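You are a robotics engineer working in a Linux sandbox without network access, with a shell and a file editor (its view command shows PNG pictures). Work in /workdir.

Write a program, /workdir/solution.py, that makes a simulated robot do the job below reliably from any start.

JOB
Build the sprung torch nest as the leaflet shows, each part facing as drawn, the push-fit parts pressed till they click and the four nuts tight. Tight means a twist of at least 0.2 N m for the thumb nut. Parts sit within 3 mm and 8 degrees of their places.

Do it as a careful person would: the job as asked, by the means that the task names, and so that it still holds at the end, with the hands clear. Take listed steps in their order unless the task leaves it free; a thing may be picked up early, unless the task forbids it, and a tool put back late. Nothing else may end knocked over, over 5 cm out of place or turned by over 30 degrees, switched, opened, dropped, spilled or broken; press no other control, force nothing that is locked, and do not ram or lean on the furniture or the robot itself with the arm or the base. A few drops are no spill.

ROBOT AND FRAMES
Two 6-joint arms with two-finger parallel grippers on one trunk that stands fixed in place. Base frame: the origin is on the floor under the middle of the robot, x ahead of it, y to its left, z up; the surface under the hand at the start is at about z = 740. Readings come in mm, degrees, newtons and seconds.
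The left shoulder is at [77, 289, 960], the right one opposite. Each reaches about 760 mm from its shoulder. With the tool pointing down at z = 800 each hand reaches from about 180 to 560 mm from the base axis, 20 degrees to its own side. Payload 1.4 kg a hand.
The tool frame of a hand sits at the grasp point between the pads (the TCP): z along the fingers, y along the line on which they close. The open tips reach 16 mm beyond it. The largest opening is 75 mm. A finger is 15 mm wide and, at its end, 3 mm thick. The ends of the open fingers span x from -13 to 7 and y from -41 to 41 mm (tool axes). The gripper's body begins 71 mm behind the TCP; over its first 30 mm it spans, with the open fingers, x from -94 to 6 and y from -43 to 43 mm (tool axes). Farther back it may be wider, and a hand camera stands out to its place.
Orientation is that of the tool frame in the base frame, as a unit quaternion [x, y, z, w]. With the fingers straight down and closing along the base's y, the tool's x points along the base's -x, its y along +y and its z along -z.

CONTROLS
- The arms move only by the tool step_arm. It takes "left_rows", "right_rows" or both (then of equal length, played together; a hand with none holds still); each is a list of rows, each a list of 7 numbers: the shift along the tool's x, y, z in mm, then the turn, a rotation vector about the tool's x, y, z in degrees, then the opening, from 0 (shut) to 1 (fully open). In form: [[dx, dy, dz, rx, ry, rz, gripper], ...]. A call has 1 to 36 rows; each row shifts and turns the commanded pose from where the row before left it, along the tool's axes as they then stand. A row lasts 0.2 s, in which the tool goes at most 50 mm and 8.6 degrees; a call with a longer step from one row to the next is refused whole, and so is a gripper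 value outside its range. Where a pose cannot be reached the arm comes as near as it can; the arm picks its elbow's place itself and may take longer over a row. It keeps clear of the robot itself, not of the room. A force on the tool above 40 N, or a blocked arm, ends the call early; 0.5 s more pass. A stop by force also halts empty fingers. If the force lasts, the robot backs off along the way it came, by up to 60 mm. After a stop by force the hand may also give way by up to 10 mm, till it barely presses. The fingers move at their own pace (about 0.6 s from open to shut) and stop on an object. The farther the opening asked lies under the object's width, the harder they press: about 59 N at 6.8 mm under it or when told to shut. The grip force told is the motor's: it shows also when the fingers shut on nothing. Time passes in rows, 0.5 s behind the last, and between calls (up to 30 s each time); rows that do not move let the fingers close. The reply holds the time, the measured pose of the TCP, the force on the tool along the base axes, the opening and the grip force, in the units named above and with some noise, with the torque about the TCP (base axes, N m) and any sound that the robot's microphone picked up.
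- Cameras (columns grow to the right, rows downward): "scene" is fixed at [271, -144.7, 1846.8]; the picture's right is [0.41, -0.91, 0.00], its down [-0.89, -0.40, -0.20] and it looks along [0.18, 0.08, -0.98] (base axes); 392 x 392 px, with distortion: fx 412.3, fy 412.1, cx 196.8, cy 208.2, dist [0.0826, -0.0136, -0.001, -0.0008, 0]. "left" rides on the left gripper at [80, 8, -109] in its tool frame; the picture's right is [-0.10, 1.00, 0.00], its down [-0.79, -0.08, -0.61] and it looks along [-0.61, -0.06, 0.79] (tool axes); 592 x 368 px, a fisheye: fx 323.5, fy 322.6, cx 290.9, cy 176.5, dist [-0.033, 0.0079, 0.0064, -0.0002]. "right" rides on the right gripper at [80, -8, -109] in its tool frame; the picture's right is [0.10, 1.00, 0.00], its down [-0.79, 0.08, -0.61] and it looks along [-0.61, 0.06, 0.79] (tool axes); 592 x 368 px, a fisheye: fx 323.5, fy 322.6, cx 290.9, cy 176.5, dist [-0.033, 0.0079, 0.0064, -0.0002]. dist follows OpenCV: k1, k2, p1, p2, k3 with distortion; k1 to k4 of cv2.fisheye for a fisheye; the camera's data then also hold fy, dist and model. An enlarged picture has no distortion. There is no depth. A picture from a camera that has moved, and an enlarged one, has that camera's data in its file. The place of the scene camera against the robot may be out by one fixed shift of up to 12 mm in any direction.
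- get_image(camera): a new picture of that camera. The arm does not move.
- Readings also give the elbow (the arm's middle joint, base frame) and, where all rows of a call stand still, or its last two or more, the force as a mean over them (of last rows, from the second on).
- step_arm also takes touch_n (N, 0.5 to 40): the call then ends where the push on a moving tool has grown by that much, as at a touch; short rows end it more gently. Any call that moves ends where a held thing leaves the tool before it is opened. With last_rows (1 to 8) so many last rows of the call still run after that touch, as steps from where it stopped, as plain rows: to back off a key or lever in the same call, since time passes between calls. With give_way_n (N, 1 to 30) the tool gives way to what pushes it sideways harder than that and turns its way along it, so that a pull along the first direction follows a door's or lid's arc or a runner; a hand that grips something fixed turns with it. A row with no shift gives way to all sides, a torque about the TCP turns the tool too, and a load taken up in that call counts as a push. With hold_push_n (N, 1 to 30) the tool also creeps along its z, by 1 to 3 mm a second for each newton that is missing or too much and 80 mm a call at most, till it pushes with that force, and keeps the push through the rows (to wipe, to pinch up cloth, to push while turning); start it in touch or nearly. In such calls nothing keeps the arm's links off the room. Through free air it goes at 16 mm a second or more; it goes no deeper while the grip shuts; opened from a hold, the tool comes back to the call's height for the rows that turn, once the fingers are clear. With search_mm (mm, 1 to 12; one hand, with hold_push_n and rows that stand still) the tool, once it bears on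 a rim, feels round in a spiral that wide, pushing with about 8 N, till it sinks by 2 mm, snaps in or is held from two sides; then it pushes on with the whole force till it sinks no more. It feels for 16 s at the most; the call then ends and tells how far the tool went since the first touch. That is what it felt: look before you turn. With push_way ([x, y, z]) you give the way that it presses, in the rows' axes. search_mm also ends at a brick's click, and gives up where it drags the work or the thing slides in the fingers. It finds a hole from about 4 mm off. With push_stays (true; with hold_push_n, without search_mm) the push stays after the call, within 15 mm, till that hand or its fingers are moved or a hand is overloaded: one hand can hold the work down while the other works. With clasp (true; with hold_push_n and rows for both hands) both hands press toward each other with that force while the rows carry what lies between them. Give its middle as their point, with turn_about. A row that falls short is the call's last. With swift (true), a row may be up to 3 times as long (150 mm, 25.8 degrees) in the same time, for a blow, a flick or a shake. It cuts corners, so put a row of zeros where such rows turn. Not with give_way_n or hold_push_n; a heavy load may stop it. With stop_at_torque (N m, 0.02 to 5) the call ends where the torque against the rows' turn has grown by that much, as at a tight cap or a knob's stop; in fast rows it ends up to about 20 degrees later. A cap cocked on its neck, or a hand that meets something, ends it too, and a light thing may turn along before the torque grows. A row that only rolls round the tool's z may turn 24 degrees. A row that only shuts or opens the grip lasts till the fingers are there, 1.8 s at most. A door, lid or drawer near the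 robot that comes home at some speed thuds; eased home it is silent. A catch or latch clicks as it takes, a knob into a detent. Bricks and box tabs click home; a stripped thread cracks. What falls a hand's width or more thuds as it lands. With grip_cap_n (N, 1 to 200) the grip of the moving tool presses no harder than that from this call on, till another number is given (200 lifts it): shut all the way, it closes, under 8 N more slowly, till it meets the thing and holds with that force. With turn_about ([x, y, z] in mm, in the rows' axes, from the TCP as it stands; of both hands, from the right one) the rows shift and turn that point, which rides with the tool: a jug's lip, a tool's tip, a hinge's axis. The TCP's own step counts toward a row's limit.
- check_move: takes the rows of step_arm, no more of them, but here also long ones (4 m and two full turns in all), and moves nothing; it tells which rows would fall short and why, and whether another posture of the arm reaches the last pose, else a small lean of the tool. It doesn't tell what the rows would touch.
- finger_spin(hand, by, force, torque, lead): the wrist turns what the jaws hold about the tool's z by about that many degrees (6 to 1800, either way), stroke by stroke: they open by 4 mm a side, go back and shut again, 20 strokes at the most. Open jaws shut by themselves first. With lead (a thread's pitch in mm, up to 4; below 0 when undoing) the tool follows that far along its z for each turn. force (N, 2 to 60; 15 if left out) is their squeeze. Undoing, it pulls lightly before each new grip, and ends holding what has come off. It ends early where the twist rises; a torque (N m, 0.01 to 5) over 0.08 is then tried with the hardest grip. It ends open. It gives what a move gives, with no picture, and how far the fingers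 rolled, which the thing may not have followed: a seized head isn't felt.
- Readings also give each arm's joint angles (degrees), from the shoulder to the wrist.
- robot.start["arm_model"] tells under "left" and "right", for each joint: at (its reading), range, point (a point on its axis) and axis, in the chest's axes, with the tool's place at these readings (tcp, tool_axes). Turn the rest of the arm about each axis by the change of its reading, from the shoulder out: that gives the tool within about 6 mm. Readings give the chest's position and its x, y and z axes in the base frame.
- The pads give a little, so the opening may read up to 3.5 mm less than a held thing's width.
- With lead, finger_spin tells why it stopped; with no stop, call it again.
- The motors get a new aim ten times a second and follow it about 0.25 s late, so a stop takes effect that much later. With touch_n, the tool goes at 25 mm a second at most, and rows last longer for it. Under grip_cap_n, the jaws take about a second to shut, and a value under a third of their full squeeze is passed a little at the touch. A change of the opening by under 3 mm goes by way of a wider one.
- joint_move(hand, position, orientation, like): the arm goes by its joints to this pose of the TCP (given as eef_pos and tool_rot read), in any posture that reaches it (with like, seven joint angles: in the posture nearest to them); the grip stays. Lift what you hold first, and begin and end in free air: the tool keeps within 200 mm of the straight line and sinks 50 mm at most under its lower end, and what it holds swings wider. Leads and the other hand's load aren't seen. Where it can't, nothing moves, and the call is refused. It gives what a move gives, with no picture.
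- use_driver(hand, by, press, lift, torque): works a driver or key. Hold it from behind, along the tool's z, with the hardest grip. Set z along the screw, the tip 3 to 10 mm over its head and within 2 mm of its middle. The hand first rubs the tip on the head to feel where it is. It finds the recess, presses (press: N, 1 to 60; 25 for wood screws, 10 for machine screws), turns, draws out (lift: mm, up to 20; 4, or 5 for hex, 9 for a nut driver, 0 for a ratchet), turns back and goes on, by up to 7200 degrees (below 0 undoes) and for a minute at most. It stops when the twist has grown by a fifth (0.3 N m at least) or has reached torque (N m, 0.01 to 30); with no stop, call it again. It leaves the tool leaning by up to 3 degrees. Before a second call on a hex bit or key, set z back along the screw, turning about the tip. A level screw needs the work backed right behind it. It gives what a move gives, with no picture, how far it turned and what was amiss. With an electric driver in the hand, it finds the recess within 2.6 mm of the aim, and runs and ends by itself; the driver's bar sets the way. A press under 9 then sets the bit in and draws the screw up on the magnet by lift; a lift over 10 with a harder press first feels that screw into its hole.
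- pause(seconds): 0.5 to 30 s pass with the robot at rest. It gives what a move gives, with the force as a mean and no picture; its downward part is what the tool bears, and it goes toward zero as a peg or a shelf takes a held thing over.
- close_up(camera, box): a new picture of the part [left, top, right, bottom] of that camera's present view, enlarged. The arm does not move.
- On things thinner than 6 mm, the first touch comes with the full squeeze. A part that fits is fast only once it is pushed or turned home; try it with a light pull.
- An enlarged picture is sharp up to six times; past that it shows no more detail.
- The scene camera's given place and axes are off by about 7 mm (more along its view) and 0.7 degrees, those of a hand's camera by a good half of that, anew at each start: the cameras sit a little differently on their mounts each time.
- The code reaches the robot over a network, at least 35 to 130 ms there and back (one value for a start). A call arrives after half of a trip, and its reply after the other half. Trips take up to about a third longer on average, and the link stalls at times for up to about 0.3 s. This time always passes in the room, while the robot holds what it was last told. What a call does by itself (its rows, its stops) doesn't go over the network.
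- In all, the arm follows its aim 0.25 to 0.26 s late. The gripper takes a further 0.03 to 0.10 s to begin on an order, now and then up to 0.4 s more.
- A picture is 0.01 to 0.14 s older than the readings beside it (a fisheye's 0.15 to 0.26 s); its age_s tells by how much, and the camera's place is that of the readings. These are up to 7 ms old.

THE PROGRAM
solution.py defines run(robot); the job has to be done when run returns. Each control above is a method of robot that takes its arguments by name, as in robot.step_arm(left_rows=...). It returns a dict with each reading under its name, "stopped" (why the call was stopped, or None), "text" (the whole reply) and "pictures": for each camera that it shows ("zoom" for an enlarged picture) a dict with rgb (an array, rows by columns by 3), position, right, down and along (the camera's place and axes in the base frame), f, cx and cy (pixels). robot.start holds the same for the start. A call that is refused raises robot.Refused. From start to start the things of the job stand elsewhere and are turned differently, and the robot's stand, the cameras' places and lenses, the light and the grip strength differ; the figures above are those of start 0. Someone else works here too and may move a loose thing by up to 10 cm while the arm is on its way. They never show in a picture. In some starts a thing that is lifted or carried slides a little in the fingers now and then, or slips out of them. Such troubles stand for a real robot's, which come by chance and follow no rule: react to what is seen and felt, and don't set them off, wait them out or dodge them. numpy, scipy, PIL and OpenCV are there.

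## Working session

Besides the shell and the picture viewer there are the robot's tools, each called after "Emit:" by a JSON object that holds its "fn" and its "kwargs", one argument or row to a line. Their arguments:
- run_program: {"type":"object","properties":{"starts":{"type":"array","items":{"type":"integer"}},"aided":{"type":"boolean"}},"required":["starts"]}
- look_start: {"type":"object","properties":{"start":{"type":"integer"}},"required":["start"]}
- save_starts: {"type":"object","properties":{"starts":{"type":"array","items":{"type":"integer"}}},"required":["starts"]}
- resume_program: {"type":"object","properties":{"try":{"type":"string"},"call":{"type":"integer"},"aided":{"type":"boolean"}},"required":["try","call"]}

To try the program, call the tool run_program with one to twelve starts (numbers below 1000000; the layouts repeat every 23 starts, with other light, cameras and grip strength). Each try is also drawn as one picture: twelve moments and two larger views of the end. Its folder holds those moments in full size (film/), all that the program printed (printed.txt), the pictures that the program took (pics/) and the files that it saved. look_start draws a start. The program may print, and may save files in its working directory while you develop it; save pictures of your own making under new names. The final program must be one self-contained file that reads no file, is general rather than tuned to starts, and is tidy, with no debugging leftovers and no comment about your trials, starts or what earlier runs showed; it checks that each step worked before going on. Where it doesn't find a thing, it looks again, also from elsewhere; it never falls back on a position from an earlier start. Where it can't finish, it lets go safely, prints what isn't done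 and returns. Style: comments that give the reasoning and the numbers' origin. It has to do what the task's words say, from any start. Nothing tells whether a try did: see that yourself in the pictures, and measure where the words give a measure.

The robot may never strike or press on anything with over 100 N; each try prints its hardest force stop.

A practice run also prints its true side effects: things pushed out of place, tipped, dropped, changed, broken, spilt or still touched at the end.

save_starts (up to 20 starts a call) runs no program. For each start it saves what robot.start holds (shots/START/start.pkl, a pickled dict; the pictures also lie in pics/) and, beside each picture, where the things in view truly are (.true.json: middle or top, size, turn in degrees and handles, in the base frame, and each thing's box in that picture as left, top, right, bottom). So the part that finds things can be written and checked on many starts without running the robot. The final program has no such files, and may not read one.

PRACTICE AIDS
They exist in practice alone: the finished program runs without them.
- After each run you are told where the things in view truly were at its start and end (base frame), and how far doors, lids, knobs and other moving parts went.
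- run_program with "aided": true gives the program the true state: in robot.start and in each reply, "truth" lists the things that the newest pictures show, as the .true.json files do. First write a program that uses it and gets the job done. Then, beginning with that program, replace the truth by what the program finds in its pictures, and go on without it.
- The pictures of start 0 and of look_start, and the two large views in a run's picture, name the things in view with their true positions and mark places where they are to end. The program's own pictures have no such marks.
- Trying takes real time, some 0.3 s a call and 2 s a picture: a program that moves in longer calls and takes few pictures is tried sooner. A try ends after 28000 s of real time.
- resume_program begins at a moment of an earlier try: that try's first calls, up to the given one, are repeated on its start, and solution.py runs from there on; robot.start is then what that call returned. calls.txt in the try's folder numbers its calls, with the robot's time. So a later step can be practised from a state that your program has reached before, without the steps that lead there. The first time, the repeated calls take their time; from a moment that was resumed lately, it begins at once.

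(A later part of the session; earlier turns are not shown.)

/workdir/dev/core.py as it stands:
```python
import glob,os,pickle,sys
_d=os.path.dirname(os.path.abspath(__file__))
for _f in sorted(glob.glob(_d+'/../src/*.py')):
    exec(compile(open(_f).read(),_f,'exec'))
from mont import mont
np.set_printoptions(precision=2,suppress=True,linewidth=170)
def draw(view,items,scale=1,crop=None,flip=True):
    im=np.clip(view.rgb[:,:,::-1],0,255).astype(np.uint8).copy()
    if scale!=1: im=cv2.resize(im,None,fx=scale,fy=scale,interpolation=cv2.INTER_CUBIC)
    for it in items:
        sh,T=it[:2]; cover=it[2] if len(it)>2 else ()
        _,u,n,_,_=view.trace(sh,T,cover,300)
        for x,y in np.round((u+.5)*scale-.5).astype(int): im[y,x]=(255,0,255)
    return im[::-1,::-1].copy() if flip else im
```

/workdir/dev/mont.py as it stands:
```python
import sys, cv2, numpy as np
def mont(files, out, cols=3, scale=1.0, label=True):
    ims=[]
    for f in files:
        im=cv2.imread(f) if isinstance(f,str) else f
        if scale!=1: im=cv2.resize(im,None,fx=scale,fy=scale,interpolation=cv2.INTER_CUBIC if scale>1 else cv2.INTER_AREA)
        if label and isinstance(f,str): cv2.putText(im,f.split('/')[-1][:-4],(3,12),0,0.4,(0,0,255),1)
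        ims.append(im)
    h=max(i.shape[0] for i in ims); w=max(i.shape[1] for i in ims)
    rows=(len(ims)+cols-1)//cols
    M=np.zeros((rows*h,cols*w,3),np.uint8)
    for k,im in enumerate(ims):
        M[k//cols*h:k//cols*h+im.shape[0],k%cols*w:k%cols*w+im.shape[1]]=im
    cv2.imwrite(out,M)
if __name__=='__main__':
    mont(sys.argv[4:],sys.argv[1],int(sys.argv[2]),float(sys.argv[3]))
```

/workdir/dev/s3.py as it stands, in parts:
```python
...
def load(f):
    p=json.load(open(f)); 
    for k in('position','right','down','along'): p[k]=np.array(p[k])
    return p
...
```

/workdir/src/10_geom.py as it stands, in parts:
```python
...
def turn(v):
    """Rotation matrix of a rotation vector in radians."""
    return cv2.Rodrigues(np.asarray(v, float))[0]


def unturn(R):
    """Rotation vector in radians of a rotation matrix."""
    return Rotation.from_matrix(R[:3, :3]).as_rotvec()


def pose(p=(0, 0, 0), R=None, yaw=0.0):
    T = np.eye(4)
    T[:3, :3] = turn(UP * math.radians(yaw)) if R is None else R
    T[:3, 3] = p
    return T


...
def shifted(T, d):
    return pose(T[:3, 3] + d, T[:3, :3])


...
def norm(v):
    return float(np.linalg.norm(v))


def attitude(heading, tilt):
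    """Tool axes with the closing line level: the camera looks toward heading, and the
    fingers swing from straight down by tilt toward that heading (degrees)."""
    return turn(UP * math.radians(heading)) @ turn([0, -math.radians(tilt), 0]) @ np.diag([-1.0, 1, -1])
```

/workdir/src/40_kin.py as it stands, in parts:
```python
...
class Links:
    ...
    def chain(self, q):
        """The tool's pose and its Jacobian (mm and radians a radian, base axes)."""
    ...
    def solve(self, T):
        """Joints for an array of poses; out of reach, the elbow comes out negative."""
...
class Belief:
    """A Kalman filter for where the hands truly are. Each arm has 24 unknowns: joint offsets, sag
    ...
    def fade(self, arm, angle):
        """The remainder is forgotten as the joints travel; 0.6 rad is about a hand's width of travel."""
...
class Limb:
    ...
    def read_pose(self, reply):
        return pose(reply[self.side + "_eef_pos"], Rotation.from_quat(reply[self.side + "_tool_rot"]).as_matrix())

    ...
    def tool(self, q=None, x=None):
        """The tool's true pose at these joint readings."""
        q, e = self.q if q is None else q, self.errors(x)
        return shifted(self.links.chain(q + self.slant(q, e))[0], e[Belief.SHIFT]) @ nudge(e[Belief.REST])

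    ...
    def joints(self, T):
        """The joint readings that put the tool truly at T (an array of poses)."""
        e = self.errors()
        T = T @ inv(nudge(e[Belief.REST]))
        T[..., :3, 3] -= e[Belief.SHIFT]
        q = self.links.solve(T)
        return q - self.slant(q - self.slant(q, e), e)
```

View /workdir/v/a.png

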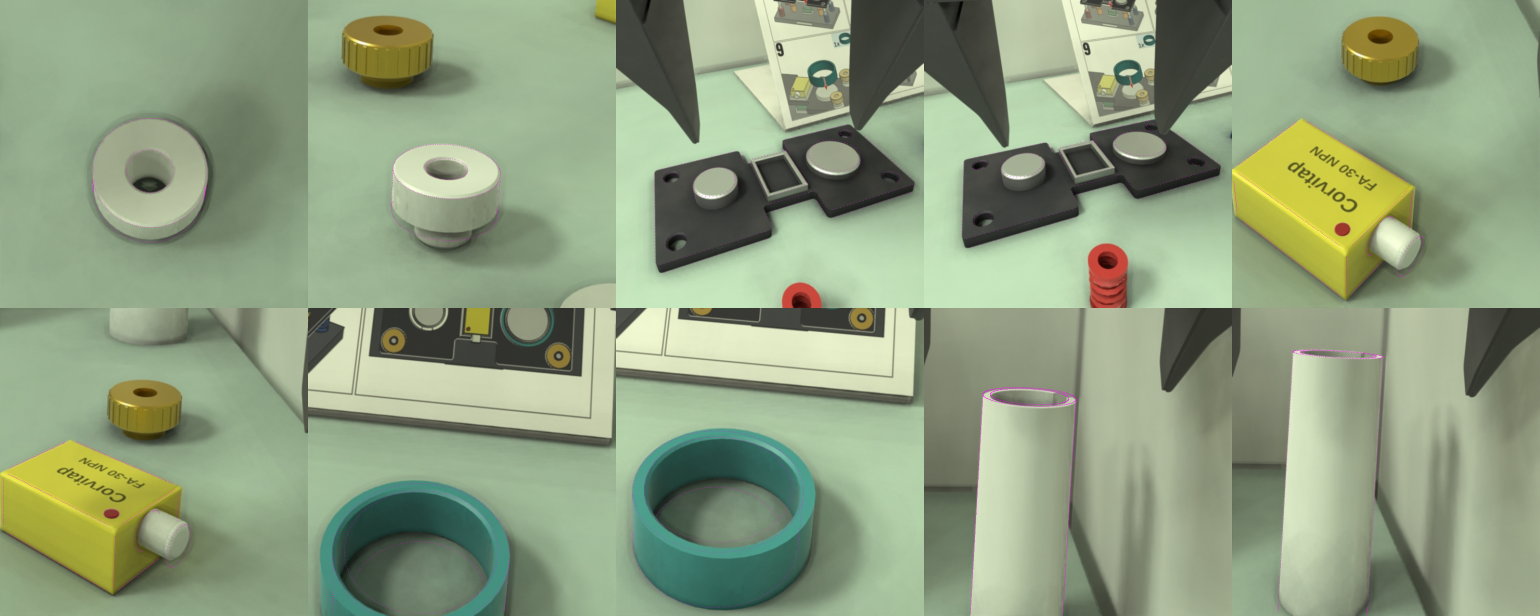

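```bash
cd /workdir; cat > src/50_arm.py <<'E'
# ---------------------------------------------------------------- driving a soft arm

class Trouble(Exception):
    """A step did not work out; the message says what was seen or felt."""


class Slipped(Trouble):
    """The held part has left the fingers."""


def blend(A, B, s):
    """The pose at the share s of the straight way from A to B."""
    return pose(A[:3, 3] + s * (B[:3, 3] - A[:3, 3]), A[:3, :3] @ turn(s * unturn(inv(A) @ B)))


class Arm(Limb):
    """Each joint is a spring behind dry friction: it trails its command by a fixed angle in the
    way that it last moved, and bends under load. The commands make up for both."""
    DRAG = np.radians([0.3, 0.7, 0.7, 0.4, 0.4, 0.3])       # command less reading in slow free moves
    STIFF = np.array([80e3, 80e3, 80e3, 10e3, 10e3, 10e3])  # N mm a radian, from pressing on the bench
    FULL = 75.0                                             # the largest opening

    def __init__(self, robot, side, belief):
        super().__init__(side, robot.start, belief)
        self.robot, self.reply = robot, robot.start
        self.aim, self.way = self.q.copy(), np.zeros(6)
        self.trail = np.c_[np.zeros(6), self.DRAG]          # each joint's bias and drag, as learnt so far
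        self.doubt = np.tile(np.diag(np.radians([0.2, 0.15]) ** 2), (6, 1, 1))
        self.opening = self.width = robot.start[side + "_gripper_width"]
        self.bend = np.zeros(6)                             # the part of the command that bears a load
        self.sounds = []

    def take(self, reply):
        q = self.links.solve(self.read_pose(reply))
        self.belief.fade(self, norm(q - self.q))
        self.reply, self.q, self.width = reply, q, reply[self.side + "_gripper_width"]

    def send(self, aims, openings, **options):
        """Plays joint commands, one a row; a step beyond a row's 50 mm or 8.6 degrees is split."""
        rows, ends = [], []
        A = self.links.chain(self.aim)[0]
        for aim, opening in zip(aims, openings):
            start, step = ends[-1] if ends else self.aim, six(inv(A) @ self.links.chain(aim)[0])
            parts = math.ceil(max(norm(step[:3]) / 46, math.degrees(norm(step[3:])) / 8, 1e-9))
            for k in range(1, parts + 1):
                ends.append(start + (aim - start) * k / parts)
                B = self.links.chain(ends[-1])[0]
                step, A = six(inv(A) @ B), B
                rows.append([*step[:3].tolist(), *np.degrees(step[3:]).tolist(), float(opening) / self.FULL])
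        for i in range(0, len(rows), 36):
            reply = self.robot.step_arm(**{self.side + "_rows": rows[i:i + 36]}, **options)
            self.aim, self.opening = ends[i:i + 36][-1], rows[i:i + 36][-1][6] * self.FULL
            self.take(reply)
            if reply["stopped"]:
                self.aim, self.bend = self.q.copy(), np.zeros(6)
                raise Trouble(reply["stopped"])

    def commands(self, path, force=(0, 0, 0), torque=(0, 0, 0), start=None):
        """Commands that lead the joints along a path, while the tool comes to exert a force and torque."""
        aims, last, aim = [], (self.q if start is None else start).copy(), self.aim - self.bend
        bend = self.links.chain(path[-1])[1].T @ np.r_[force, torque] / self.STIFF
        for k, q in enumerate(path, 1):
            # A joint with under 0.02 degrees to go, the noise of its reading, is left alone.
            goes = np.abs(q - last) > math.radians(0.02)
            self.way = np.where(goes, np.sign(q - last), self.way)
            aim = np.where(goes, q + self.trail[:, 0] + self.way * self.trail[:, 1], aim)
            last = np.where(goes, q, last)
            aims.append(aim + self.bend + (bend - self.bend) * k / len(path))
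        self.bend = bend
        return aims

    def follow(self, path, opening=None, wait=0, free=True, **load):
        """Moves through joint readings, one a row. In free air the joints' trailing is learnt anew."""
        before = self.q
        aims = self.commands(path, **load)
        aims += aims[-1:] * wait
        self.send(aims, [self.opening if opening is None else opening] * len(aims))
        if free:
            self.doubt[:, 0, 0] += math.radians(0.2) ** 2 * min(1, norm(self.q - before))
            recent = np.vstack([before, path])[-5:][0]
            for j in np.flatnonzero((self.q - recent) * self.way > math.radians(0.08)):
                h = np.array([1, self.way[j]])
                gain = self.doubt[j] @ h / (h @ self.doubt[j] @ h + math.radians(0.03) ** 2)
                self.trail[j] += gain * (self.aim[j] - self.bend[j] - self.q[j] - h @ self.trail[j])
                self.doubt[j] -= np.outer(gain, h @ self.doubt[j])

    def line(self, goal, pace, start=None):
        """Joints along the straight way of the tool to goal, pace mm a row."""
        start = self.tool() if start is None else start
        step = six(inv(start) @ goal)
        n = math.ceil(max(norm(step[:3]), 300 * norm(step[3:]), 1e-9) / pace)
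        return self.joints(np.array([blend(start, goal, k / n) for k in range(1, n + 1)]))

    def miss(self, goal):
        """How far the tool is from goal, with half a finger's length of leverage on its turn."""
        step = six(inv(self.tool()) @ goal)
        return norm(step[:3]) + 30 * norm(step[3:])
E
cat > solution.py <<'E'
import sys; sys.path.insert(0,'/workdir/dev')
from core import *
def run(robot):
    bel=Belief(); a=Arm(robot,'right',bel); L=Arm(robot,'left',bel); log=[]
    rng=np.random.default_rng(1)
    def rec(tag,goal=None):
        r=a.reply; log.append((tag,a.aim.copy(),a.q.copy(),a.way.copy(),a.trail.copy(),{k:v for k,v in r.items() if k!='pictures'}))
        if goal is not None: print(tag,'miss %.2f'%a.miss(goal),np.degrees(a.q-a.joints(goal)),'bias',np.degrees(a.trail[:,0]),'drag',np.degrees(a.trail[:,1]))
    G=pose([330,300,1050],attitude(0,0)); L.follow(L.line(G,35))
    for p,h,t in(([430,-200,900],15,0),([600,-150,900],15,35),([700,-300,900],0,52)):
        G=pose(p,attitude(h,t)); a.follow(a.line(G,35),0); rec('far',G)
        a.send([a.aim]*2,[0]*2); rec('wait',G)
        for k in range(2): a.follow(a.line(G,5)); rec(' fix',G)
        for d in([0,0,-30],[1,1,0],[-2,0,0],[0,-2,0],[0,0,-10],[0,0,20]):
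            G=shifted(G,d); a.follow(a.line(G,6)); rec(' '+str(d),G)
    # press on the bench
    things=[t['centre'] for t in robot.start['truth']]
    spots=sorted(([x,y] for x in range(400,560,10) for y in range(-420,-280,10)),key=lambda s:-min(math.dist(s,c[:2]) for c in things))
    s=spots[0]; print(s,min(math.dist(s,c[:2]) for c in things))
    pickle.dump(log,open('log.pkl','wb'))
E
```

```text
(no output)
```

Emit:
{"fn": "run_program", "kwargs": {
  "starts": [1,5],
  "aided": true
}}

```text
start 1: the program crashed; ended at 0 s after 1 calls; force stops 0; side effects: none; picture: runs/010_start1/film.png
truly, at the start (base frame, mm): nest base middle [544.0, -113.0, 779.0], turned -91.0 degrees; die spring middle [379.0, 61.0, 755.0], turned -97.0 degrees; die spring middle [646.0, -22.0, 755.0], turned -93.0 degrees; die spring middle [551.0, 169.0, 755.0], turned -172.0 degrees; die spring middle [402.0, -20.0, 755.0], turned 103.0 degrees; nest plate middle [659.0, 138.0, 751.0], turned -91.0 degrees; guide bush middle [391.0, -169.0, 748.0], turned 155.0 degrees; guide bush middle [447.0, -108.0, 748.0], turned -63.0 degrees; guide bush middle [401.0, -347.0, 748.0], turned 88.0 degrees; guide bush middle [447.0, -319.0, 748.0], turned -106.0 degrees; limit switch middle [457.0, 220.0, 755.0], turned 74.0 degrees; stop buffer middle [448.0, 123.0, 753.0], turned 162.0 degrees; stop buffer middle [455.0, 31.0, 753.0], turned 102.0 degrees; thumb nut middle [652.0, -421.0, 747.0], turned 158.0 degrees; thumb nut middle [291.0, -274.0, 747.0], turned -134.0 degrees; thumb nut middle [459.0, -259.0, 747.0], turned 179.0 degrees
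truly, at the end (base frame, mm): nest base middle [544.0, -113.0, 779.0], turned -91.0 degrees; die spring middle [379.0, 61.0, 755.0], turned -97.0 degrees; die spring middle [646.0, -22.0, 755.0], turned -93.0 degrees; die spring middle [551.0, 169.0, 755.0], turned -172.0 degrees; die spring middle [402.0, -20.0, 755.0], turned 103.0 degrees; nest plate middle [659.0, 138.0, 751.0], turned -91.0 degrees; guide bush middle [391.0, -169.0, 748.0], turned 155.0 degrees; guide bush middle [447.0, -108.0, 748.0], turned -63.0 degrees; guide bush middle [401.0, -347.0, 748.0], turned 88.0 degrees; guide bush middle [447.0, -319.0, 748.0], turned -106.0 degrees; limit switch middle [457.0, 220.0, 755.0], turned 74.0 degrees; stop buffer middle [448.0, 123.0, 753.0], turned 162.0 degrees; stop buffer middle [455.0, 31.0, 753.0], turned 102.0 degrees; thumb nut middle [652.0, -421.0, 747.0], turned 158.0 degrees; thumb nut middle [291.0, -274.0, 747.0], turned -134.0 degrees; thumb nut middle [459.0, -259.0, 747.0], turned 179.0 degrees
Traceback (most recent call last):
  File "solution.py", line 9, in run
    G=pose([330,300,1050],attitude(0,0)); L.follow(L.line(G,35))
                                          ~~~~~~~~^^^^^^^^^^^^^^
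  File "/workdir/dev/../src/50_arm.py", line 77, in follow
    self.send(aims, [self.opening if opening is None else opening] * len(aims))
    ~~~~~~~~~^^^^^^^^^^^^^^^^^^^^^^^^^^^^^^^^^^^^^^^^^^^^^^^^^^^^^^^^^^^^^^^^^^
  File "/workdir/dev/../src/50_arm.py", line 51, in send
    reply = self.robot.step_arm(**{self.side + "_rows": rows[i:i + 36]}, **options)
Refused: 1.0026666666666666 is not a number from 0 to 1

start 5: the program crashed; ended at 0 s after 1 calls; force stops 0; side effects: none; picture: runs/010_start5/film.png
truly, at the start (base frame, mm): nest base middle [532.0, -78.0, 779.0], turned -90.0 degrees; die spring middle [338.0, -10.0, 755.0], turned 102.0 degrees; die spring middle [533.0, 212.0, 755.0], turned -20.0 degrees; die spring middle [403.0, -183.0, 755.0], turned 40.0 degrees; die spring middle [293.0, 9.0, 755.0], turned 136.0 degrees; nest plate middle [639.0, 202.0, 751.0], turned 71.0 degrees; guide bush middle [423.0, -12.0, 748.0], turned 15.0 degrees; guide bush middle [588.0, -315.0, 748.0], turned 91.0 degrees; guide bush middle [499.0, -271.0, 748.0], turned -134.0 degrees; guide bush middle [682.0, -279.0, 748.0], turned 123.0 degrees; limit switch middle [690.0, -97.0, 755.0], turned -53.0 degrees; stop buffer middle [401.0, 49.0, 753.0], turned -160.0 degrees; stop buffer middle [465.0, 144.0, 753.0], turned -125.0 degrees; thumb nut middle [465.0, -346.0, 747.0], turned -161.0 degrees; thumb nut middle [371.0, -331.0, 747.0], turned 81.0 degrees; thumb nut middle [317.0, -242.0, 747.0], turned -136.0 degrees
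truly, at the end (base frame, mm): nest base middle [532.0, -78.0, 779.0], turned -90.0 degrees; die spring middle [338.0, -10.0, 755.0], turned 102.0 degrees; die spring middle [533.0, 212.0, 755.0], turned -20.0 degrees; die spring middle [403.0, -183.0, 755.0], turned 40.0 degrees; die spring middle [293.0, 9.0, 755.0], turned 136.0 degrees; nest plate middle [639.0, 202.0, 751.0], turned 71.0 degrees; guide bush middle [423.0, -12.0, 748.0], turned 15.0 degrees; guide bush middle [588.0, -315.0, 748.0], turned 91.0 degrees; guide bush middle [499.0, -271.0, 748.0], turned -134.0 degrees; guide bush middle [682.0, -279.0, 748.0], turned 123.0 degrees; limit switch middle [690.0, -97.0, 755.0], turned -53.0 degrees; stop buffer middle [401.0, 49.0, 753.0], turned -160.0 degrees; stop buffer middle [465.0, 144.0, 753.0], turned -125.0 degrees; thumb nut middle [465.0, -346.0, 747.0], turned -161.0 degrees; thumb nut middle [371.0, -331.0, 747.0], turned 81.0 degrees; thumb nut middle [317.0, -242.0, 747.0], turned -136.0 degrees
Traceback (most recent call last):
  File "solution.py", line 9, in run
    G=pose([330,300,1050],attitude(0,0)); L.follow(L.line(G,35))
                                          ~~~~~~~~^^^^^^^^^^^^^^
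  File "/workdir/dev/../src/50_arm.py", line 77, in follow
    self.send(aims, [self.opening if opening is None else opening] * len(aims))
    ~~~~~~~~~^^^^^^^^^^^^^^^^^^^^^^^^^^^^^^^^^^^^^^^^^^^^^^^^^^^^^^^^^^^^^^^^^^
  File "/workdir/dev/../src/50_arm.py", line 51, in send
    reply = self.robot.step_arm(**{self.side + "_rows": rows[i:i + 36]}, **options)
Refused: 1.0013333333333332 is not a number from 0 to 1
```

```bash
cd /workdir; sed -i 's/self.opening = self.width = robot.start\[side + "_gripper_width"\]/self.opening = self.width = min(self.FULL, robot.start[side + "_gripper_width"])/' src/50_arm.py
python3 - <<'E'
s=open('solution.py').read()
s=s[:s.index('    # press')]+'''    if abs(robot.start['truth'][0]['centre'][0]-544)<2:
      a.follow(a.line(pose([400,-255,900],attitude(8,20)),35))
      for h,t in((8,0),(8,40),(50,30)):
        G=pose([378,-255,790],attitude(h,t)); a.follow(a.line(G,35)); rec('above')
        for z in range(5):
            G=shifted(G,[0,0,-9]); a.follow(a.line(G,4),free=False); rec('down')
            if a.tool()[2,3]>G[2,3]+2: break
        G=a.tool()
        for F in(3,8,15,25,0):
            a.follow([a.joints(G)]*5,free=False,force=(0,0,-F),wait=3); rec('press%d'%F); print('press',F,six(inv(G)@a.tool())[:3],np.degrees(six(inv(G)@a.tool())[3:]),a.reply['right_wrist_force'],a.reply['right_moment'])
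        a.follow(a.line(shifted(G,[0,0,40]),10))
      print(a.reply['text'])
    pickle.dump(log,open('log.pkl','wb'))
'''
s=s.replace("    bel=Belief()","    sys.stdout=open('out.txt','w',buffering=1); bel=Belief()")
open('solution.py','w').write(s)
E
```

```text
(no output)
```

Emit:
{"fn": "run_program", "kwargs": {
  "starts": [1,5],
  "aided": true
}}

```text
start 1: the program ran to its end; ended at 92 s after 68 calls; force stops 0; side effects: none; picture: runs/011_start1/film.png
truly, at the start (base frame, mm): nest base middle [544.0, -113.0, 779.0], turned -91.0 degrees; die spring middle [379.0, 61.0, 755.0], turned -97.0 degrees; die spring middle [646.0, -22.0, 755.0], turned -93.0 degrees; die spring middle [551.0, 169.0, 755.0], turned -172.0 degrees; die spring middle [402.0, -20.0, 755.0], turned 103.0 degrees; nest plate middle [659.0, 138.0, 751.0], turned -91.0 degrees; guide bush middle [391.0, -169.0, 748.0], turned 155.0 degrees; guide bush middle [447.0, -108.0, 748.0], turned -63.0 degrees; guide bush middle [401.0, -347.0, 748.0], turned 88.0 degrees; guide bush middle [447.0, -319.0, 748.0], turned -106.0 degrees; limit switch middle [457.0, 220.0, 755.0], turned 74.0 degrees; stop buffer middle [448.0, 123.0, 753.0], turned 162.0 degrees; stop buffer middle [455.0, 31.0, 753.0], turned 102.0 degrees; thumb nut middle [652.0, -421.0, 747.0], turned 158.0 degrees; thumb nut middle [291.0, -274.0, 747.0], turned -134.0 degrees; thumb nut middle [459.0, -259.0, 747.0], turned 179.0 degrees
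truly, at the end (base frame, mm): nest base middle [544.0, -113.0, 779.0], turned -91.0 degrees; die spring middle [379.0, 61.0, 755.0], turned -97.0 degrees; die spring middle [646.0, -22.0, 755.0], turned -93.0 degrees; die spring middle [402.0, -20.0, 755.0], turned 103.0 degrees; nest plate middle [659.0, 138.0, 751.0], turned -91.0 degrees; guide bush middle [391.0, -169.0, 748.0], turned 155.0 degrees; guide bush middle [447.0, -108.0, 748.0], turned -63.0 degrees; guide bush middle [401.0, -347.0, 748.0], turned 88.0 degrees; guide bush middle [447.0, -319.0, 748.0], turned -106.0 degrees; limit switch middle [457.0, 220.0, 755.0], turned 74.0 degrees; stop buffer middle [448.0, 123.0, 753.0], turned 162.0 degrees; stop buffer middle [455.0, 31.0, 753.0], turned 102.0 degrees; thumb nut middle [652.0, -421.0, 747.0], turned 158.0 degrees; thumb nut middle [291.0, -274.0, 747.0], turned -134.0 degrees; thumb nut middle [459.0, -259.0, 747.0], turned 179.0 degrees; thumb nut middle [527.0, -302.0, 747.0], turned 109.0 degrees

start 5: the program ran to its end; ended at 33 s after 31 calls; force stops 0; side effects: none; picture: runs/011_start5/film.png
truly, at the start (base frame, mm): nest base middle [532.0, -78.0, 779.0], turned -90.0 degrees; die spring middle [338.0, -10.0, 755.0], turned 102.0 degrees; die spring middle [533.0, 212.0, 755.0], turned -20.0 degrees; die spring middle [403.0, -183.0, 755.0], turned 40.0 degrees; die spring middle [293.0, 9.0, 755.0], turned 136.0 degrees; nest plate middle [639.0, 202.0, 751.0], turned 71.0 degrees; guide bush middle [423.0, -12.0, 748.0], turned 15.0 degrees; guide bush middle [588.0, -315.0, 748.0], turned 91.0 degrees; guide bush middle [499.0, -271.0, 748.0], turned -134.0 degrees; guide bush middle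 [682.0, -279.0, 748.0], turned 123.0 degrees; limit switch middle [690.0, -97.0, 755.0], turned -53.0 degrees; stop buffer middle [401.0, 49.0, 753.0], turned -160.0 degrees; stop buffer middle [465.0, 144.0, 753.0], turned -125.0 degrees; thumb nut middle [465.0, -346.0, 747.0], turned -161.0 degrees; thumb nut middle [371.0, -331.0, 747.0], turned 81.0 degrees; thumb nut middle [317.0, -242.0, 747.0], turned -136.0 degrees
truly, at the end (base frame, mm): nest base middle [532.0, -78.0, 779.0], turned -90.0 degrees; die spring middle [338.0, -10.0, 755.0], turned 102.0 degrees; die spring middle [533.0, 212.0, 755.0], turned -20.0 degrees; die spring middle [403.0, -183.0, 755.0], turned 40.0 degrees; die spring middle [293.0, 9.0, 755.0], turned 136.0 degrees; nest plate middle [639.0, 202.0, 751.0], turned 71.0 degrees; guide bush middle [423.0, -12.0, 748.0], turned 15.0 degrees; guide bush middle [588.0, -315.0, 748.0], turned 91.0 degrees; guide bush middle [499.0, -271.0, 748.0], turned -134.0 degrees; guide bush middle [682.0, -279.0, 748.0], turned 123.0 degrees; limit switch middle [690.0, -97.0, 755.0], turned -53.0 degrees; stop buffer middle [401.0, 49.0, 753.0], turned -160.0 degrees; stop buffer middle [465.0, 144.0, 753.0], turned -125.0 degrees; thumb nut middle [465.0, -346.0, 747.0], turned -161.0 degrees; thumb nut middle [371.0, -331.0, 747.0], turned 81.0 degrees; thumb nut middle [317.0, -242.0, 747.0], turned -136.0 degrees
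```

```bash
cd /workdir; cat runs/011_start1/out.txt; cut -c1-70 runs/011_start5/out.txt; tail -1 runs/011_start5/out.txt
```

```text
far miss 2.35 [-0.03 -0.23  0.35  0.14  0.2   0.38] bias [ 0.02  0.17 -0.26  0.   -0.15 -0.28] drag [0.31 0.75 0.78 0.4  0.35 0.39]
wait miss 0.64 [-0.    0.16 -0.22  0.3   0.08 -0.06] bias [ 0.02  0.17 -0.26  0.   -0.15 -0.28] drag [0.31 0.75 0.78 0.4  0.35 0.39]
 fix miss 1.59 [ 0.05  0.04 -0.09  0.01 -0.34 -0.01] bias [ 0.02  0.15 -0.22 -0.01  0.02 -0.28] drag [0.31 0.77 0.83 0.4  0.19 0.39]
 fix miss 1.45 [-0.2   0.01  0.08 -0.09  0.    0.1 ] bias [ 0.12  0.15 -0.25  0.04  0.02 -0.33] drag [0.21 0.77 0.81 0.39 0.19 0.34]
 [0, 0, -30] miss 2.46 [ 0.08  0.17  0.18 -0.01 -0.04 -0.55] bias [ 0.06  0.02 -0.4   0.05  0.02  0.12] drag [0.21 0.76 0.81 0.39 0.19 0.29]
 [1, 1, 0] miss 1.18 [ 0.02  0.37 -0.74  0.62  0.2   0.09] bias [ 0.06 -0.23  0.06 -0.27 -0.15  0.07] drag [0.21 0.75 0.67 0.09 0.18 0.27]
 [-2, 0, 0] miss 1.90 [ 0.01  0.14  0.1   0.09 -0.05  0.19] bias [ 0.06 -0.32 -0.01 -0.32 -0.12 -0.05] drag [0.21 0.78 0.66 0.12 0.17 0.26]
 [0, -2, 0] miss 1.49 [ 0.07 -0.22  0.04  0.09  0.24  0.01] bias [ 0.01 -0.21 -0.03 -0.36 -0.24 -0.06] drag [0.22 0.76 0.66 0.13 0.14 0.26]
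 [0, 0, -10] miss 2.55 [-0.02 -0.59  0.36 -0.24 -0.05 -0.08] bias [ 0.03  0.19 -0.29 -0.2  -0.2   0.  ] drag [0.21 0.83 0.65 0.12 0.14 0.25]
 [0, 0, 20] miss 3.41 [-0.08  0.27 -0.38 -0.35 -0.05  0.22] bias [ 0.03 -0.02  0.01  0.07 -0.2  -0.17] drag [0.21 0.85 0.63 0.16 0.14 0.24]
far miss 3.59 [-0.06  0.21 -0.29  0.92 -0.2   0.1 ] bias [ 0.08 -0.22  0.28 -0.8  -0.02 -0.28] drag [0.22 0.84 0.63 0.19 0.14 0.24]
wait miss 3.11 [-0.07  0.17 -0.18  0.7  -0.3   0.11] bias [ 0.08 -0.22  0.28 -0.8  -0.02 -0.28] drag [0.22 0.84 0.63 0.19 0.14 0.24]
 fix miss 1.98 [ 0.06  0.22 -0.38 -0.06 -0.07 -0.11] bias [ 0.05 -0.22  0.28 -0.76  0.03 -0.21] drag [0.22 0.84 0.63 0.19 0.14 0.23]
 fix miss 3.35 [-0.11 -0.37  1.17 -0.76  0.09 -0.07] bias [ 0.11  0.04 -0.54 -0.76 -0.03 -0.21] drag [0.2  0.81 0.52 0.19 0.14 0.23]
 [0, 0, -30] miss 5.61 [ 0.06  0.21 -0.83 -0.11 -0.02 -0.16] bias [ 0.06 -0.13  0.15 -0.67  0.   -0.21] drag [0.19 0.8  0.53 0.18 0.14 0.23]
 [1, 1, 0] miss 0.94 [ 0.01 -0.06  0.08 -0.23  0.01 -0.18] bias [ 0.06 -0.13  0.11 -0.55  0.   -0.21] drag [0.19 0.8  0.53 0.23 0.14 0.23]
 [-2, 0, 0] miss 2.34 [-0.06  0.35 -0.32 -0.24 -0.03 -0.24] bias [ 0.06 -0.34  0.27 -0.44  0.   -0.21] drag [0.19 0.84 0.53 0.21 0.14 0.23]
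 [0, -2, 0] miss 1.72 [-0.12 -0.1   0.23 -0.08  0.08 -0.08] bias [ 0.14 -0.28  0.14 -0.44  0.   -0.21] drag [0.18 0.83 0.53 0.21 0.14 0.23]
 [0, 0, -10] miss 3.47 [ 0.06 -0.35  0.02 -0.03  0.08 -0.05] bias [ 0.1  -0.05  0.12 -0.42  0.   -0.21] drag [0.18 0.85 0.53 0.21 0.14 0.23]
 [0, 0, 20] miss 2.68 [-0.1   0.37 -0.13 -0.21 -0.01 -0.03] bias [ 0.18 -0.34  0.22 -0.26  0.01 -0.21] drag [0.17 0.87 0.53 0.22 0.14 0.23]
far miss 4.54 [ 0.22 -0.58  0.95  0.19  0.23 -0.27] bias [-0.03  0.21 -0.68 -0.43 -0.21  0.05] drag [0.17 0.87 0.53 0.22 0.14 0.23]
wait miss 2.85 [ 0.12 -0.48  0.43  0.36  0.2  -0.23] bias [-0.03  0.21 -0.68 -0.43 -0.21  0.05] drag [0.17 0.87 0.53 0.22 0.14 0.23]
 fix miss 1.51 [ 0.06  0.21 -0.15 -0.26  0.05  0.04] bias [-0.03  0.08 -0.58 -0.26 -0.24  0.02] drag [0.17 0.87 0.53 0.22 0.14 0.23]
 fix miss 0.87 [ 0.02  0.06 -0.19  0.18 -0.18 -0.14] bias [-0.03  0.04 -0.58 -0.36 -0.14  0.09] drag [0.17 0.88 0.53 0.2  0.14 0.21]
 [0, 0, -30] miss 4.29 [-0.09 -0.19 -0.05 -0.38 -0.07  0.2 ] bias [ 0.05  0.21 -0.54 -0.04 -0.14 -0.08] drag [0.17 0.88 0.53 0.19 0.14 0.21]
 [1, 1, 0] miss 2.70 [ 0.07  0.25 -0.04 -0.01 -0.04 -0.16] bias [ 0.    0.05 -0.51 -0.03 -0.11  0.02] drag [0.16 0.88 0.53 0.19 0.14 0.2 ]
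 [-2, 0, 0] miss 2.74 [ 0.01  0.37 -0.22  0.05  0.11 -0.04] bias [ 0.   -0.17 -0.39 -0.06 -0.18  0.04] drag [0.16 0.9  0.54 0.19 0.14 0.2 ]
 [0, -2, 0] miss 1.32 [-0.    0.27 -0.28  0.06  0.05  0.1 ] bias [ 0.01 -0.29 -0.39 -0.06 -0.2   0.04] drag [0.16 0.91 0.54 0.19 0.14 0.2 ]
 [0, 0, -10] miss 7.14 [-0.06 -0.37 -0.67  0.68 -0.15  0.02] bias [ 0.01 -0.08  0.03 -0.49 -0.12  0.03] drag [0.16 0.93 0.56 0.21 0.13 0.2 ]
 [0, 0, 20] miss 1.10 [ 0.1  -0.23  0.64 -0.77  0.08  0.06] bias [-0.08  0.08 -0.41  0.05 -0.17  0.03] drag [0.16 0.92 0.59 0.24 0.13 0.2 ]
press 3 [0.19 0.03 0.2 ] [-0.01  0.11 -0.  ] [-3.4, -1.4, 11.8] [0.07, -0.07, 0.01]
press 8 [ 0.41 -0.04 -0.09] [ 0.01 -0.11  0.  ] [4.3, 0.2, 6.2] [0.04, 0.11, 0.0]
press 15 [ 0.36 -0.45  0.31] [-0.04  0.57 -0.  ] [-2.1, -0.3, 16.7] [0.0, -0.09, -0.01]
press 25 [ 0.71 -0.1   0.51] [0. 0. 0.] [2.0, 0.4, 21.5] [-0.01, 0.07, 0.01]
press 0 [ 0.24  0.44 -0.1 ] [0.1  0.24 0.  ] [-2.4, -1.4, 1.6] [0.03, -0.12, 0.01]
press 3 [ 0.74  0.   -0.22] [ 0.12 -0.21 -0.04] [-13.5, -2.3, 20.7] [0.03, -0.1, 0.05]
press 8 [ 1.5  -0.67 -0.72] [ 0.06  0.16 -0.14] [-3.1, 0.3, 6.5] [0.02, -0.17, 0.0]
press 15 [ 4.21 -0.12 -1.28] [ 0.1   0.74 -0.26] [-8.2, -1.7, 22.9] [0.03, -0.27, 0.02]
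press 25 [ 5.79 -1.07 -1.02] [ 0.2   0.9  -0.29] [-7.2, -0.6, 23.4] [0.04, -0.24, -0.03]
press 0 [-41.95   0.73  -1.37] [-0.09 -8.3  -0.19] [-0.1, 0.0, -2.1] [-0.04, 0.06, 0.0]
press 3 [ 0.48 -0.03 -0.16] [-0.14 -0.27  0.51] [-5.1, -1.4, 15.4] [-0.04, -0.01, 0.03]
press 8 [ 1.33  1.02 -1.21] [-0.71  0.96  0.03] [-1.6, 0.0, 2.8] [0.06, -0.07, 0.03]
press 15 [ 2.41  1.3  -1.13] [-0.39  0.96  0.21] [-0.2, -1.0, 13.0] [0.03, -0.11, 0.07]
press 25 [ 4.97  2.79 -1.53] [-0.57  1.5   0.47] [-1.3, -0.2, 23.2] [0.02, -0.21, -0.01]
press 0 [ 0.16  0.78 -1.  ] [-0.54  0.11  0.15] [-0.6, 0.7, -1.9] [-0.05, 0.03, -0.04]
time: 91.6
left_eef_pos: [324.0, 324.0, 1029.4]
left_tool_rot: [0.002, 1.0, 0.0, 0.0]
left_wrist_force: [-1.5, 0.5, 0.5]
left_moment: [0.06, -0.01, -0.03]
left_gripper_width: 75.2
left_finger_force: 0.0
left_joint angles: [-4.5, 9.0, 0.0, 83.6, 87.4, 90.0, -4.7]
left_elbow: [121.8, 304.7, 1222.2]
right_eef_pos: [381.9, -253.2, 797.0]
right_tool_rot: [-0.41, 0.873, 0.115, 0.238]
right_wrist_force: [3.5, -0.7, -3.0]
right_moment: [0.02, 0.02, 0.07]
right_gripper_width: 0.0
right_finger_force: 39.3
right_joint angles: [1.9, 15.8, 0.0, 134.3, 8.7, 67.3, -44.1]
right_elbow: [154.0, -295.5, 1213.1]
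right joints allow a turn about the tool's z of: [170.0, -70.0]
chest position: [-0.1, -0.0, 959.8]
chest axes: [[1.0, 0.0, 0.0], [0.0, 1.0, 0.0], [0.0, 0.0, 1.0]]
far miss 1.10 [-0.14 -0.67  0.94 -0.98 -0.14 -0.07] bias [ 0.11  0.5  
wait miss 1.23 [-0.11 -0.6   0.86 -0.95 -0.02 -0.04] bias [ 0.11  0.5 
 fix miss 2.64 [ 0.19  0.8  -1.05  0.5   0.08  0.12] bias [ 0.01 -0.06
 fix miss 6.82 [-0.1   0.33  0.53  0.48 -0.29 -0.05] bias [ 0.06 -0.23
 [0, 0, -30] miss 4.87 [0.19 0.09 0.   0.96 0.09 0.02] bias [-0.1  -0.
 [1, 1, 0] miss 1.35 [-0.18 -0.03 -0.12  0.02 -0.1   0.01] bias [-0.  
 [-2, 0, 0] miss 1.16 [-0.05  0.05 -0.18  0.03  0.13  0.01] bias [ 0.0
 [0, -2, 0] miss 1.46 [ 0.13 -0.31  0.2  -0.21  0.16  0.19] bias [ 0.0
 [0, 0, -10] miss 1.59 [ 0.03 -0.15 -0.12  0.16  0.02 -0.03] bias [ 0.
 [0, 0, 20] miss 3.58 [-0.1  -0.02 -0.23 -0.46 -0.14 -0.05] bias [ 0.0
far miss 4.32 [-0.03  0.19 -0.03  0.65  0.2  -0.23] bias [ 0.12 -0.23 
wait miss 2.70 [-0.04  0.43 -0.57  0.79  0.1  -0.23] bias [ 0.12 -0.23
 fix miss 2.11 [ 0.04  0.24 -0.03 -0.06  0.16  0.06] bias [ 0.12 -0.38
 fix miss 1.24 [-0.04 -0.28  0.41 -0.22  0.07 -0.25] bias [ 0.12 -0.23
 [0, 0, -30] miss 1.36 [ 0.05 -0.18  0.28 -0.44  0.01  0.1 ] bias [ 0.
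 [1, 1, 0] miss 2.01 [-0.02  0.26 -0.17 -0.29  0.1  -0.24] bias [ 0.12
 [-2, 0, 0] miss 1.72 [ 0.04  0.08  0.05  0.12 -0.   -0.02] bias [ 0.0
 [0, -2, 0] miss 0.31 [-0.03  0.07 -0.15  0.2  -0.1   0.07] bias [ 0.1
 [0, 0, -10] miss 3.87 [-0.05 -0.42  0.13 -0.2  -0.04 -0.  ] bias [ 0.
 [0, 0, 20] miss 2.32 [ 0.16 -0.22  0.2  -0.32  0.03  0.07] bias [-0.0
far miss 3.18 [ 0.18  0.2  -0.26  0.63  0.14  0.11] bias [-0.22 -0.04 
wait miss 2.33 [ 0.06  0.24 -0.41  0.73  0.1   0.14] bias [-0.22 -0.04
 fix miss 0.60 [-0.02  0.08 -0.27  0.24  0.03  0.09] bias [-0.2  -0.09
 fix miss 2.00 [ 0.19  0.11 -0.04 -0.01  0.15  0.12] bias [-0.29 -0.09
 [0, 0, -30] miss 0.81 [-0.04 -0.11  0.55 -0.75 -0.13  0.03] bias [-0.
 [1, 1, 0] miss 1.71 [-0.06 -0.05 -0.01 -0.15  0.16  0.12] bias [-0.23
 [-2, 0, 0] miss 2.52 [-0.13  0.35 -0.4   0.46 -0.31  0.02] bias [-0.2
 [0, -2, 0] miss 2.12 [-0.05 -0.17 -0.13  0.35  0.11  0.02] bias [-0.1
 [0, 0, -10] miss 3.37 [ 0.02 -0.13 -0.35  0.27 -0.03 -0.09] bias [-0.
 [0, 0, 20] miss 4.79 [-0.06  0.05  0.58 -0.22  0.16 -0.14] bias [-0.1
 [0, 0, 20] miss 4.79 [-0.06  0.05  0.58 -0.22  0.16 -0.14] bias [-0.15 -0.02 -0.47  0.22 -0.16 -0.13] drag [0.08 1.03 0.6  0.31 0.18 0.18]
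```

```bash
cd /workdir; python3 - <<'E'
import pickle,numpy as np
np.set_printoptions(precision=2,suppress=True,linewidth=170)
log=pickle.load(open('runs/011_start1/log.pkl','rb'))
for tag,aim,q,way,trail,r in log[30:]:
    ex=[l for l in r['text'].split('\n') if not l.startswith(('left_','right_','chest','time','right joints','left joints'))]
    print(tag,np.degrees(aim).round(1),np.degrees(aim-q),ex)
E
cat > solution.py <<'E'
import sys; sys.path.insert(0,'/workdir/dev')
from core import *
def run(robot):
    sys.stdout=open('out.txt','w',buffering=1); bel=Belief(); a=Arm(robot,'right',bel); L=Arm(robot,'left',bel); log=[]
    rng=np.random.default_rng(1)
    def rec(tag):
        r=a.reply; log.append((tag,a.aim.copy(),a.q.copy(),{k:v for k,v in r.items() if k!='pictures'}))
    G=pose([330,300,1050],attitude(0,0)); L.follow(L.line(G,35))
    a.follow(a.line(pose([540,-200,930],attitude(15,30)),35),30,wait=3); rec('far')
    w=np.radians([.5,1,1,1,.6,.6])
    for s in [.2]*14+[-.2]*20+[.2]*12:
        a.send([a.aim+w*s]*2,[30]*2); rec('small')
    for k in range(5): a.send([a.aim]*5,[30]*5); rec('wait')
    for s,n in((-4,2),(4,2),(-4,5),(4,5),(-4,12),(4,12),(-4,25),(4,25)):
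        a.send([a.aim+w*s*k/n for k in range(1,n+1)],[30]*n); rec('big%d'%n)
        a.send([a.aim]*2,[30]*2); rec('wait')
    for k in range(3):
        a.send([a.aim+w*2*(1-i/12)*(-1)**i for i in range(12)]+[a.aim],[30]*13); rec('dither')
        a.send([a.aim+w*2*i/4 for i in range(1,5)],[30]*4); rec('on')
    pickle.dump(log,open('log.pkl','wb'))
E
```

```text
above [ 8.4 34.  93.2 54.2  0.   0.2] [ 0.34  1.04 -0.82  0.04 -0.    0.09] []
down [ 8.1 35.1 94.9 51.  -0.3 -0.3] [ 0.05  0.74 -0.15 -0.16 -0.21 -0.13] []
down [ 8.4 36.4 94.1 49.3 -0.   0.1] [ 0.33  0.9  -0.72 -0.12  0.1   0.35] []
down [ 8.4 37.6 95.7 47.7 -0.   0.1] [ 0.32  0.84  0.28 -0.45  0.14  0.22] []
down [ 8.4 39.  96.  46.  -0.   0.1] [ 0.32  1.47  0.01 -0.92  0.14  0.34] []
down [ 8.4 40.3 95.  44.4 -0.   0.1] [ 0.21  2.37 -0.2  -3.26 -0.05  0.11] []
press3 [ 8.4 41.  95.3 43.6 -0.   0.1] [ 0.2   2.92  0.17 -4.19 -0.05  0.11] []
press8 [ 8.4 38.9 96.4 45.1 -0.   0.1] [ 0.21  1.08  0.87 -2.38 -0.07  0.11] []
press15 [ 8.4 42.2 95.9 43.7 -0.   0.1] [ 0.29  3.81  1.22 -4.73 -0.02  0.2 ] []
press25 [ 8.5 42.5 98.  40.5  0.   0.1] [ 0.35  4.58  2.56 -7.05 -0.02  0.11] []
press0 [ 8.5 39.  94.4 47.8  0.   0.1] [ 0.22  0.91 -0.6  -0.23 -0.1  -0.02] []
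above [  8.1  10.4 138.8  -9.6   0.1   0.2] [ 0.07 -0.52  0.55 -0.97  0.09  0.03] []
down [  8.1  15.  139.  -13.1   0.1  -0.3] [ 0.04  0.84  0.29 -1.1  -0.04 -0.19] []
down [  8.1  17.7 139.4 -16.1  -0.2   0.1] [ 0.1   0.88  0.23 -0.94 -0.12  0.34] []
down [  8.4  20.4 138.4 -19.1   0.1   0.1] [ 0.18  0.7  -0.56 -0.56 -0.04  0.18] []
down [  8.1  23.2 139.7 -22.   -0.2   0.1] [ 0.13  0.72  0.22 -0.75 -0.14  0.26] []
down [  8.4  26.  138.6 -24.9   0.1   0.1] [ 0.14  2.69 -1.17 -2.15 -0.05  0.14] []
press3 [  8.4  26.7 139.  -22.8   0.1   0.1] [ 0.05  3.23 -1.11  0.55 -0.24  0.12] []
press8 [  8.3  24.5 140.2 -17.7  -0.1  -0.4] [ 0.14  1.26  0.24  5.02 -0.22 -0.15] []
press15 [  8.7  27.9 141.2 -12.9  -0.1  -0. ] [ 0.28  4.58  1.15  9.29 -0.38  0.24] []
press25 [  8.3  30.  142.6  -6.6  -0.1  -0. ] [ 0.12  6.47  2.41 15.84 -0.41  0.39] ["right hand out of reach, approached as far as the arm can: row 2 (row 2: the arm would meet the robot's body; short by 9.0 mm and 2.0 degrees)"]
press0 [  8.7  22.8 139.1 -23.7  -0.   -0. ] [ 0.23  1.92 -0.1   4.39 -0.18  0.15] []
above [  2.1  20.4 121.2  26.7 -21.8 -44.2] [-0.45  4.95 -1.22  4.94  0.12 -0.94] []
down [  1.6  23.1 121.2  22.6 -21.4 -44.8] [-0.46  4.7  -0.72  3.62  0.56 -0.69] []
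down [  1.6  24.9 122.9  20.3 -21.4 -44.4] [-0.3   4.42  0.62  3.35  0.59 -0.31] []
down [  1.9  26.8 123.2  18.1 -21.4 -44.4] [-0.17  4.59  0.47  3.58  0.64 -0.29] []
down [  1.6  28.7 123.6  15.8 -21.4 -44.4] [-0.42  4.47  0.76  3.21  0.54 -0.45] []
down [  1.6  30.7 123.8  13.6 -21.4 -44.4] [-0.33  6.03  0.95  1.42  0.92 -0.42] []
press3 [  1.6  31.4 124.2  14.5 -20.8 -44.4] [-0.04  6.64  1.29  2.44  1.87 -0.69] []
press8 [  1.8  29.5 122.7  19.6 -20.5 -44.9] [-0.14  4.72  0.69  5.4   1.72 -0.52] []
press15 [  1.8  31.  124.8  21.1 -19.4 -44.5] [-0.14  6.31  2.36  7.5   2.55 -0.42] []
press25 [  1.8  33.1 126.2  24.1 -17.5 -44.6] [-0.12  8.45  3.6  10.13  4.2  -0.49] []
press0 [  1.8  27.8 122.8  16.5 -22.2 -44.5] [ 0.04  3.16  0.29  3.36  0.49 -0.31] []
```

Emit:
{"fn": "run_program", "kwargs": {
  "starts": [1],
  "aided": true
}}

```text
start 1: the program ran to its end; ended at 102 s after 75 calls; force stops 0; side effects: none; picture: runs/012_start1/film.png
truly, at the start (base frame, mm): nest base middle [544.0, -113.0, 779.0], turned -91.0 degrees; die spring middle [379.0, 61.0, 755.0], turned -97.0 degrees; die spring middle [646.0, -22.0, 755.0], turned -93.0 degrees; die spring middle [551.0, 169.0, 755.0], turned -172.0 degrees; die spring middle [402.0, -20.0, 755.0], turned 103.0 degrees; nest plate middle [659.0, 138.0, 751.0], turned -91.0 degrees; guide bush middle [391.0, -169.0, 748.0], turned 155.0 degrees; guide bush middle [447.0, -108.0, 748.0], turned -63.0 degrees; guide bush middle [401.0, -347.0, 748.0], turned 88.0 degrees; guide bush middle [447.0, -319.0, 748.0], turned -106.0 degrees; limit switch middle [457.0, 220.0, 755.0], turned 74.0 degrees; stop buffer middle [448.0, 123.0, 753.0], turned 162.0 degrees; stop buffer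 middle [455.0, 31.0, 753.0], turned 102.0 degrees; thumb nut middle [652.0, -421.0, 747.0], turned 158.0 degrees; thumb nut middle [291.0, -274.0, 747.0], turned -134.0 degrees; thumb nut middle [459.0, -259.0, 747.0], turned 179.0 degrees
truly, at the end (base frame, mm): nest base middle [544.0, -113.0, 779.0], turned -91.0 degrees; die spring middle [379.0, 61.0, 755.0], turned -97.0 degrees; die spring middle [646.0, -22.0, 755.0], turned -93.0 degrees; die spring middle [551.0, 169.0, 755.0], turned -172.0 degrees; die spring middle [402.0, -20.0, 755.0], turned 103.0 degrees; nest plate middle [659.0, 138.0, 751.0], turned -91.0 degrees; guide bush middle [391.0, -169.0, 748.0], turned 155.0 degrees; guide bush middle [447.0, -108.0, 748.0], turned -63.0 degrees; guide bush middle [401.0, -347.0, 748.0], turned 88.0 degrees; guide bush middle [447.0, -319.0, 748.0], turned -106.0 degrees; limit switch middle [457.0, 220.0, 755.0], turned 74.0 degrees; stop buffer middle [448.0, 123.0, 753.0], turned 162.0 degrees; stop buffer middle [455.0, 31.0, 753.0], turned 102.0 degrees; thumb nut middle [652.0, -421.0, 747.0], turned 158.0 degrees; thumb nut middle [291.0, -274.0, 747.0], turned -134.0 degrees; thumb nut middle [459.0, -259.0, 747.0], turned 179.0 degrees
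```

```bash
cd /workdir; python3 - <<'E'
import pickle,numpy as np
np.set_printoptions(precision=2,suppress=True,linewidth=170)
log=pickle.load(open('runs/012_start1/log.pkl','rb'))
import matplotlib; matplotlib.use('Agg'); import matplotlib.pyplot as plt
A=np.degrees([l[1] for l in log]); Q=np.degrees([l[2] for l in log]); 
f,ax=plt.subplots(2,3,figsize=(14,8))
for j,x in enumerate(ax.flat): x.plot(A[:52,j],Q[:52,j],'.-'); x.plot(A[:52,j],A[:52,j],'k:'); x.set_title('j%d'%(j+1))
plt.tight_layout(); plt.savefig('v/a.png',dpi=90)
for l,a,q in list(zip(log,A,Q))[46:]: print(l[0],a-q)
E
```

```text
Traceback (most recent call last):
  File "<stdin>", line 4, in <module>
ModuleNotFoundError: No module named 'matplotlib'
```

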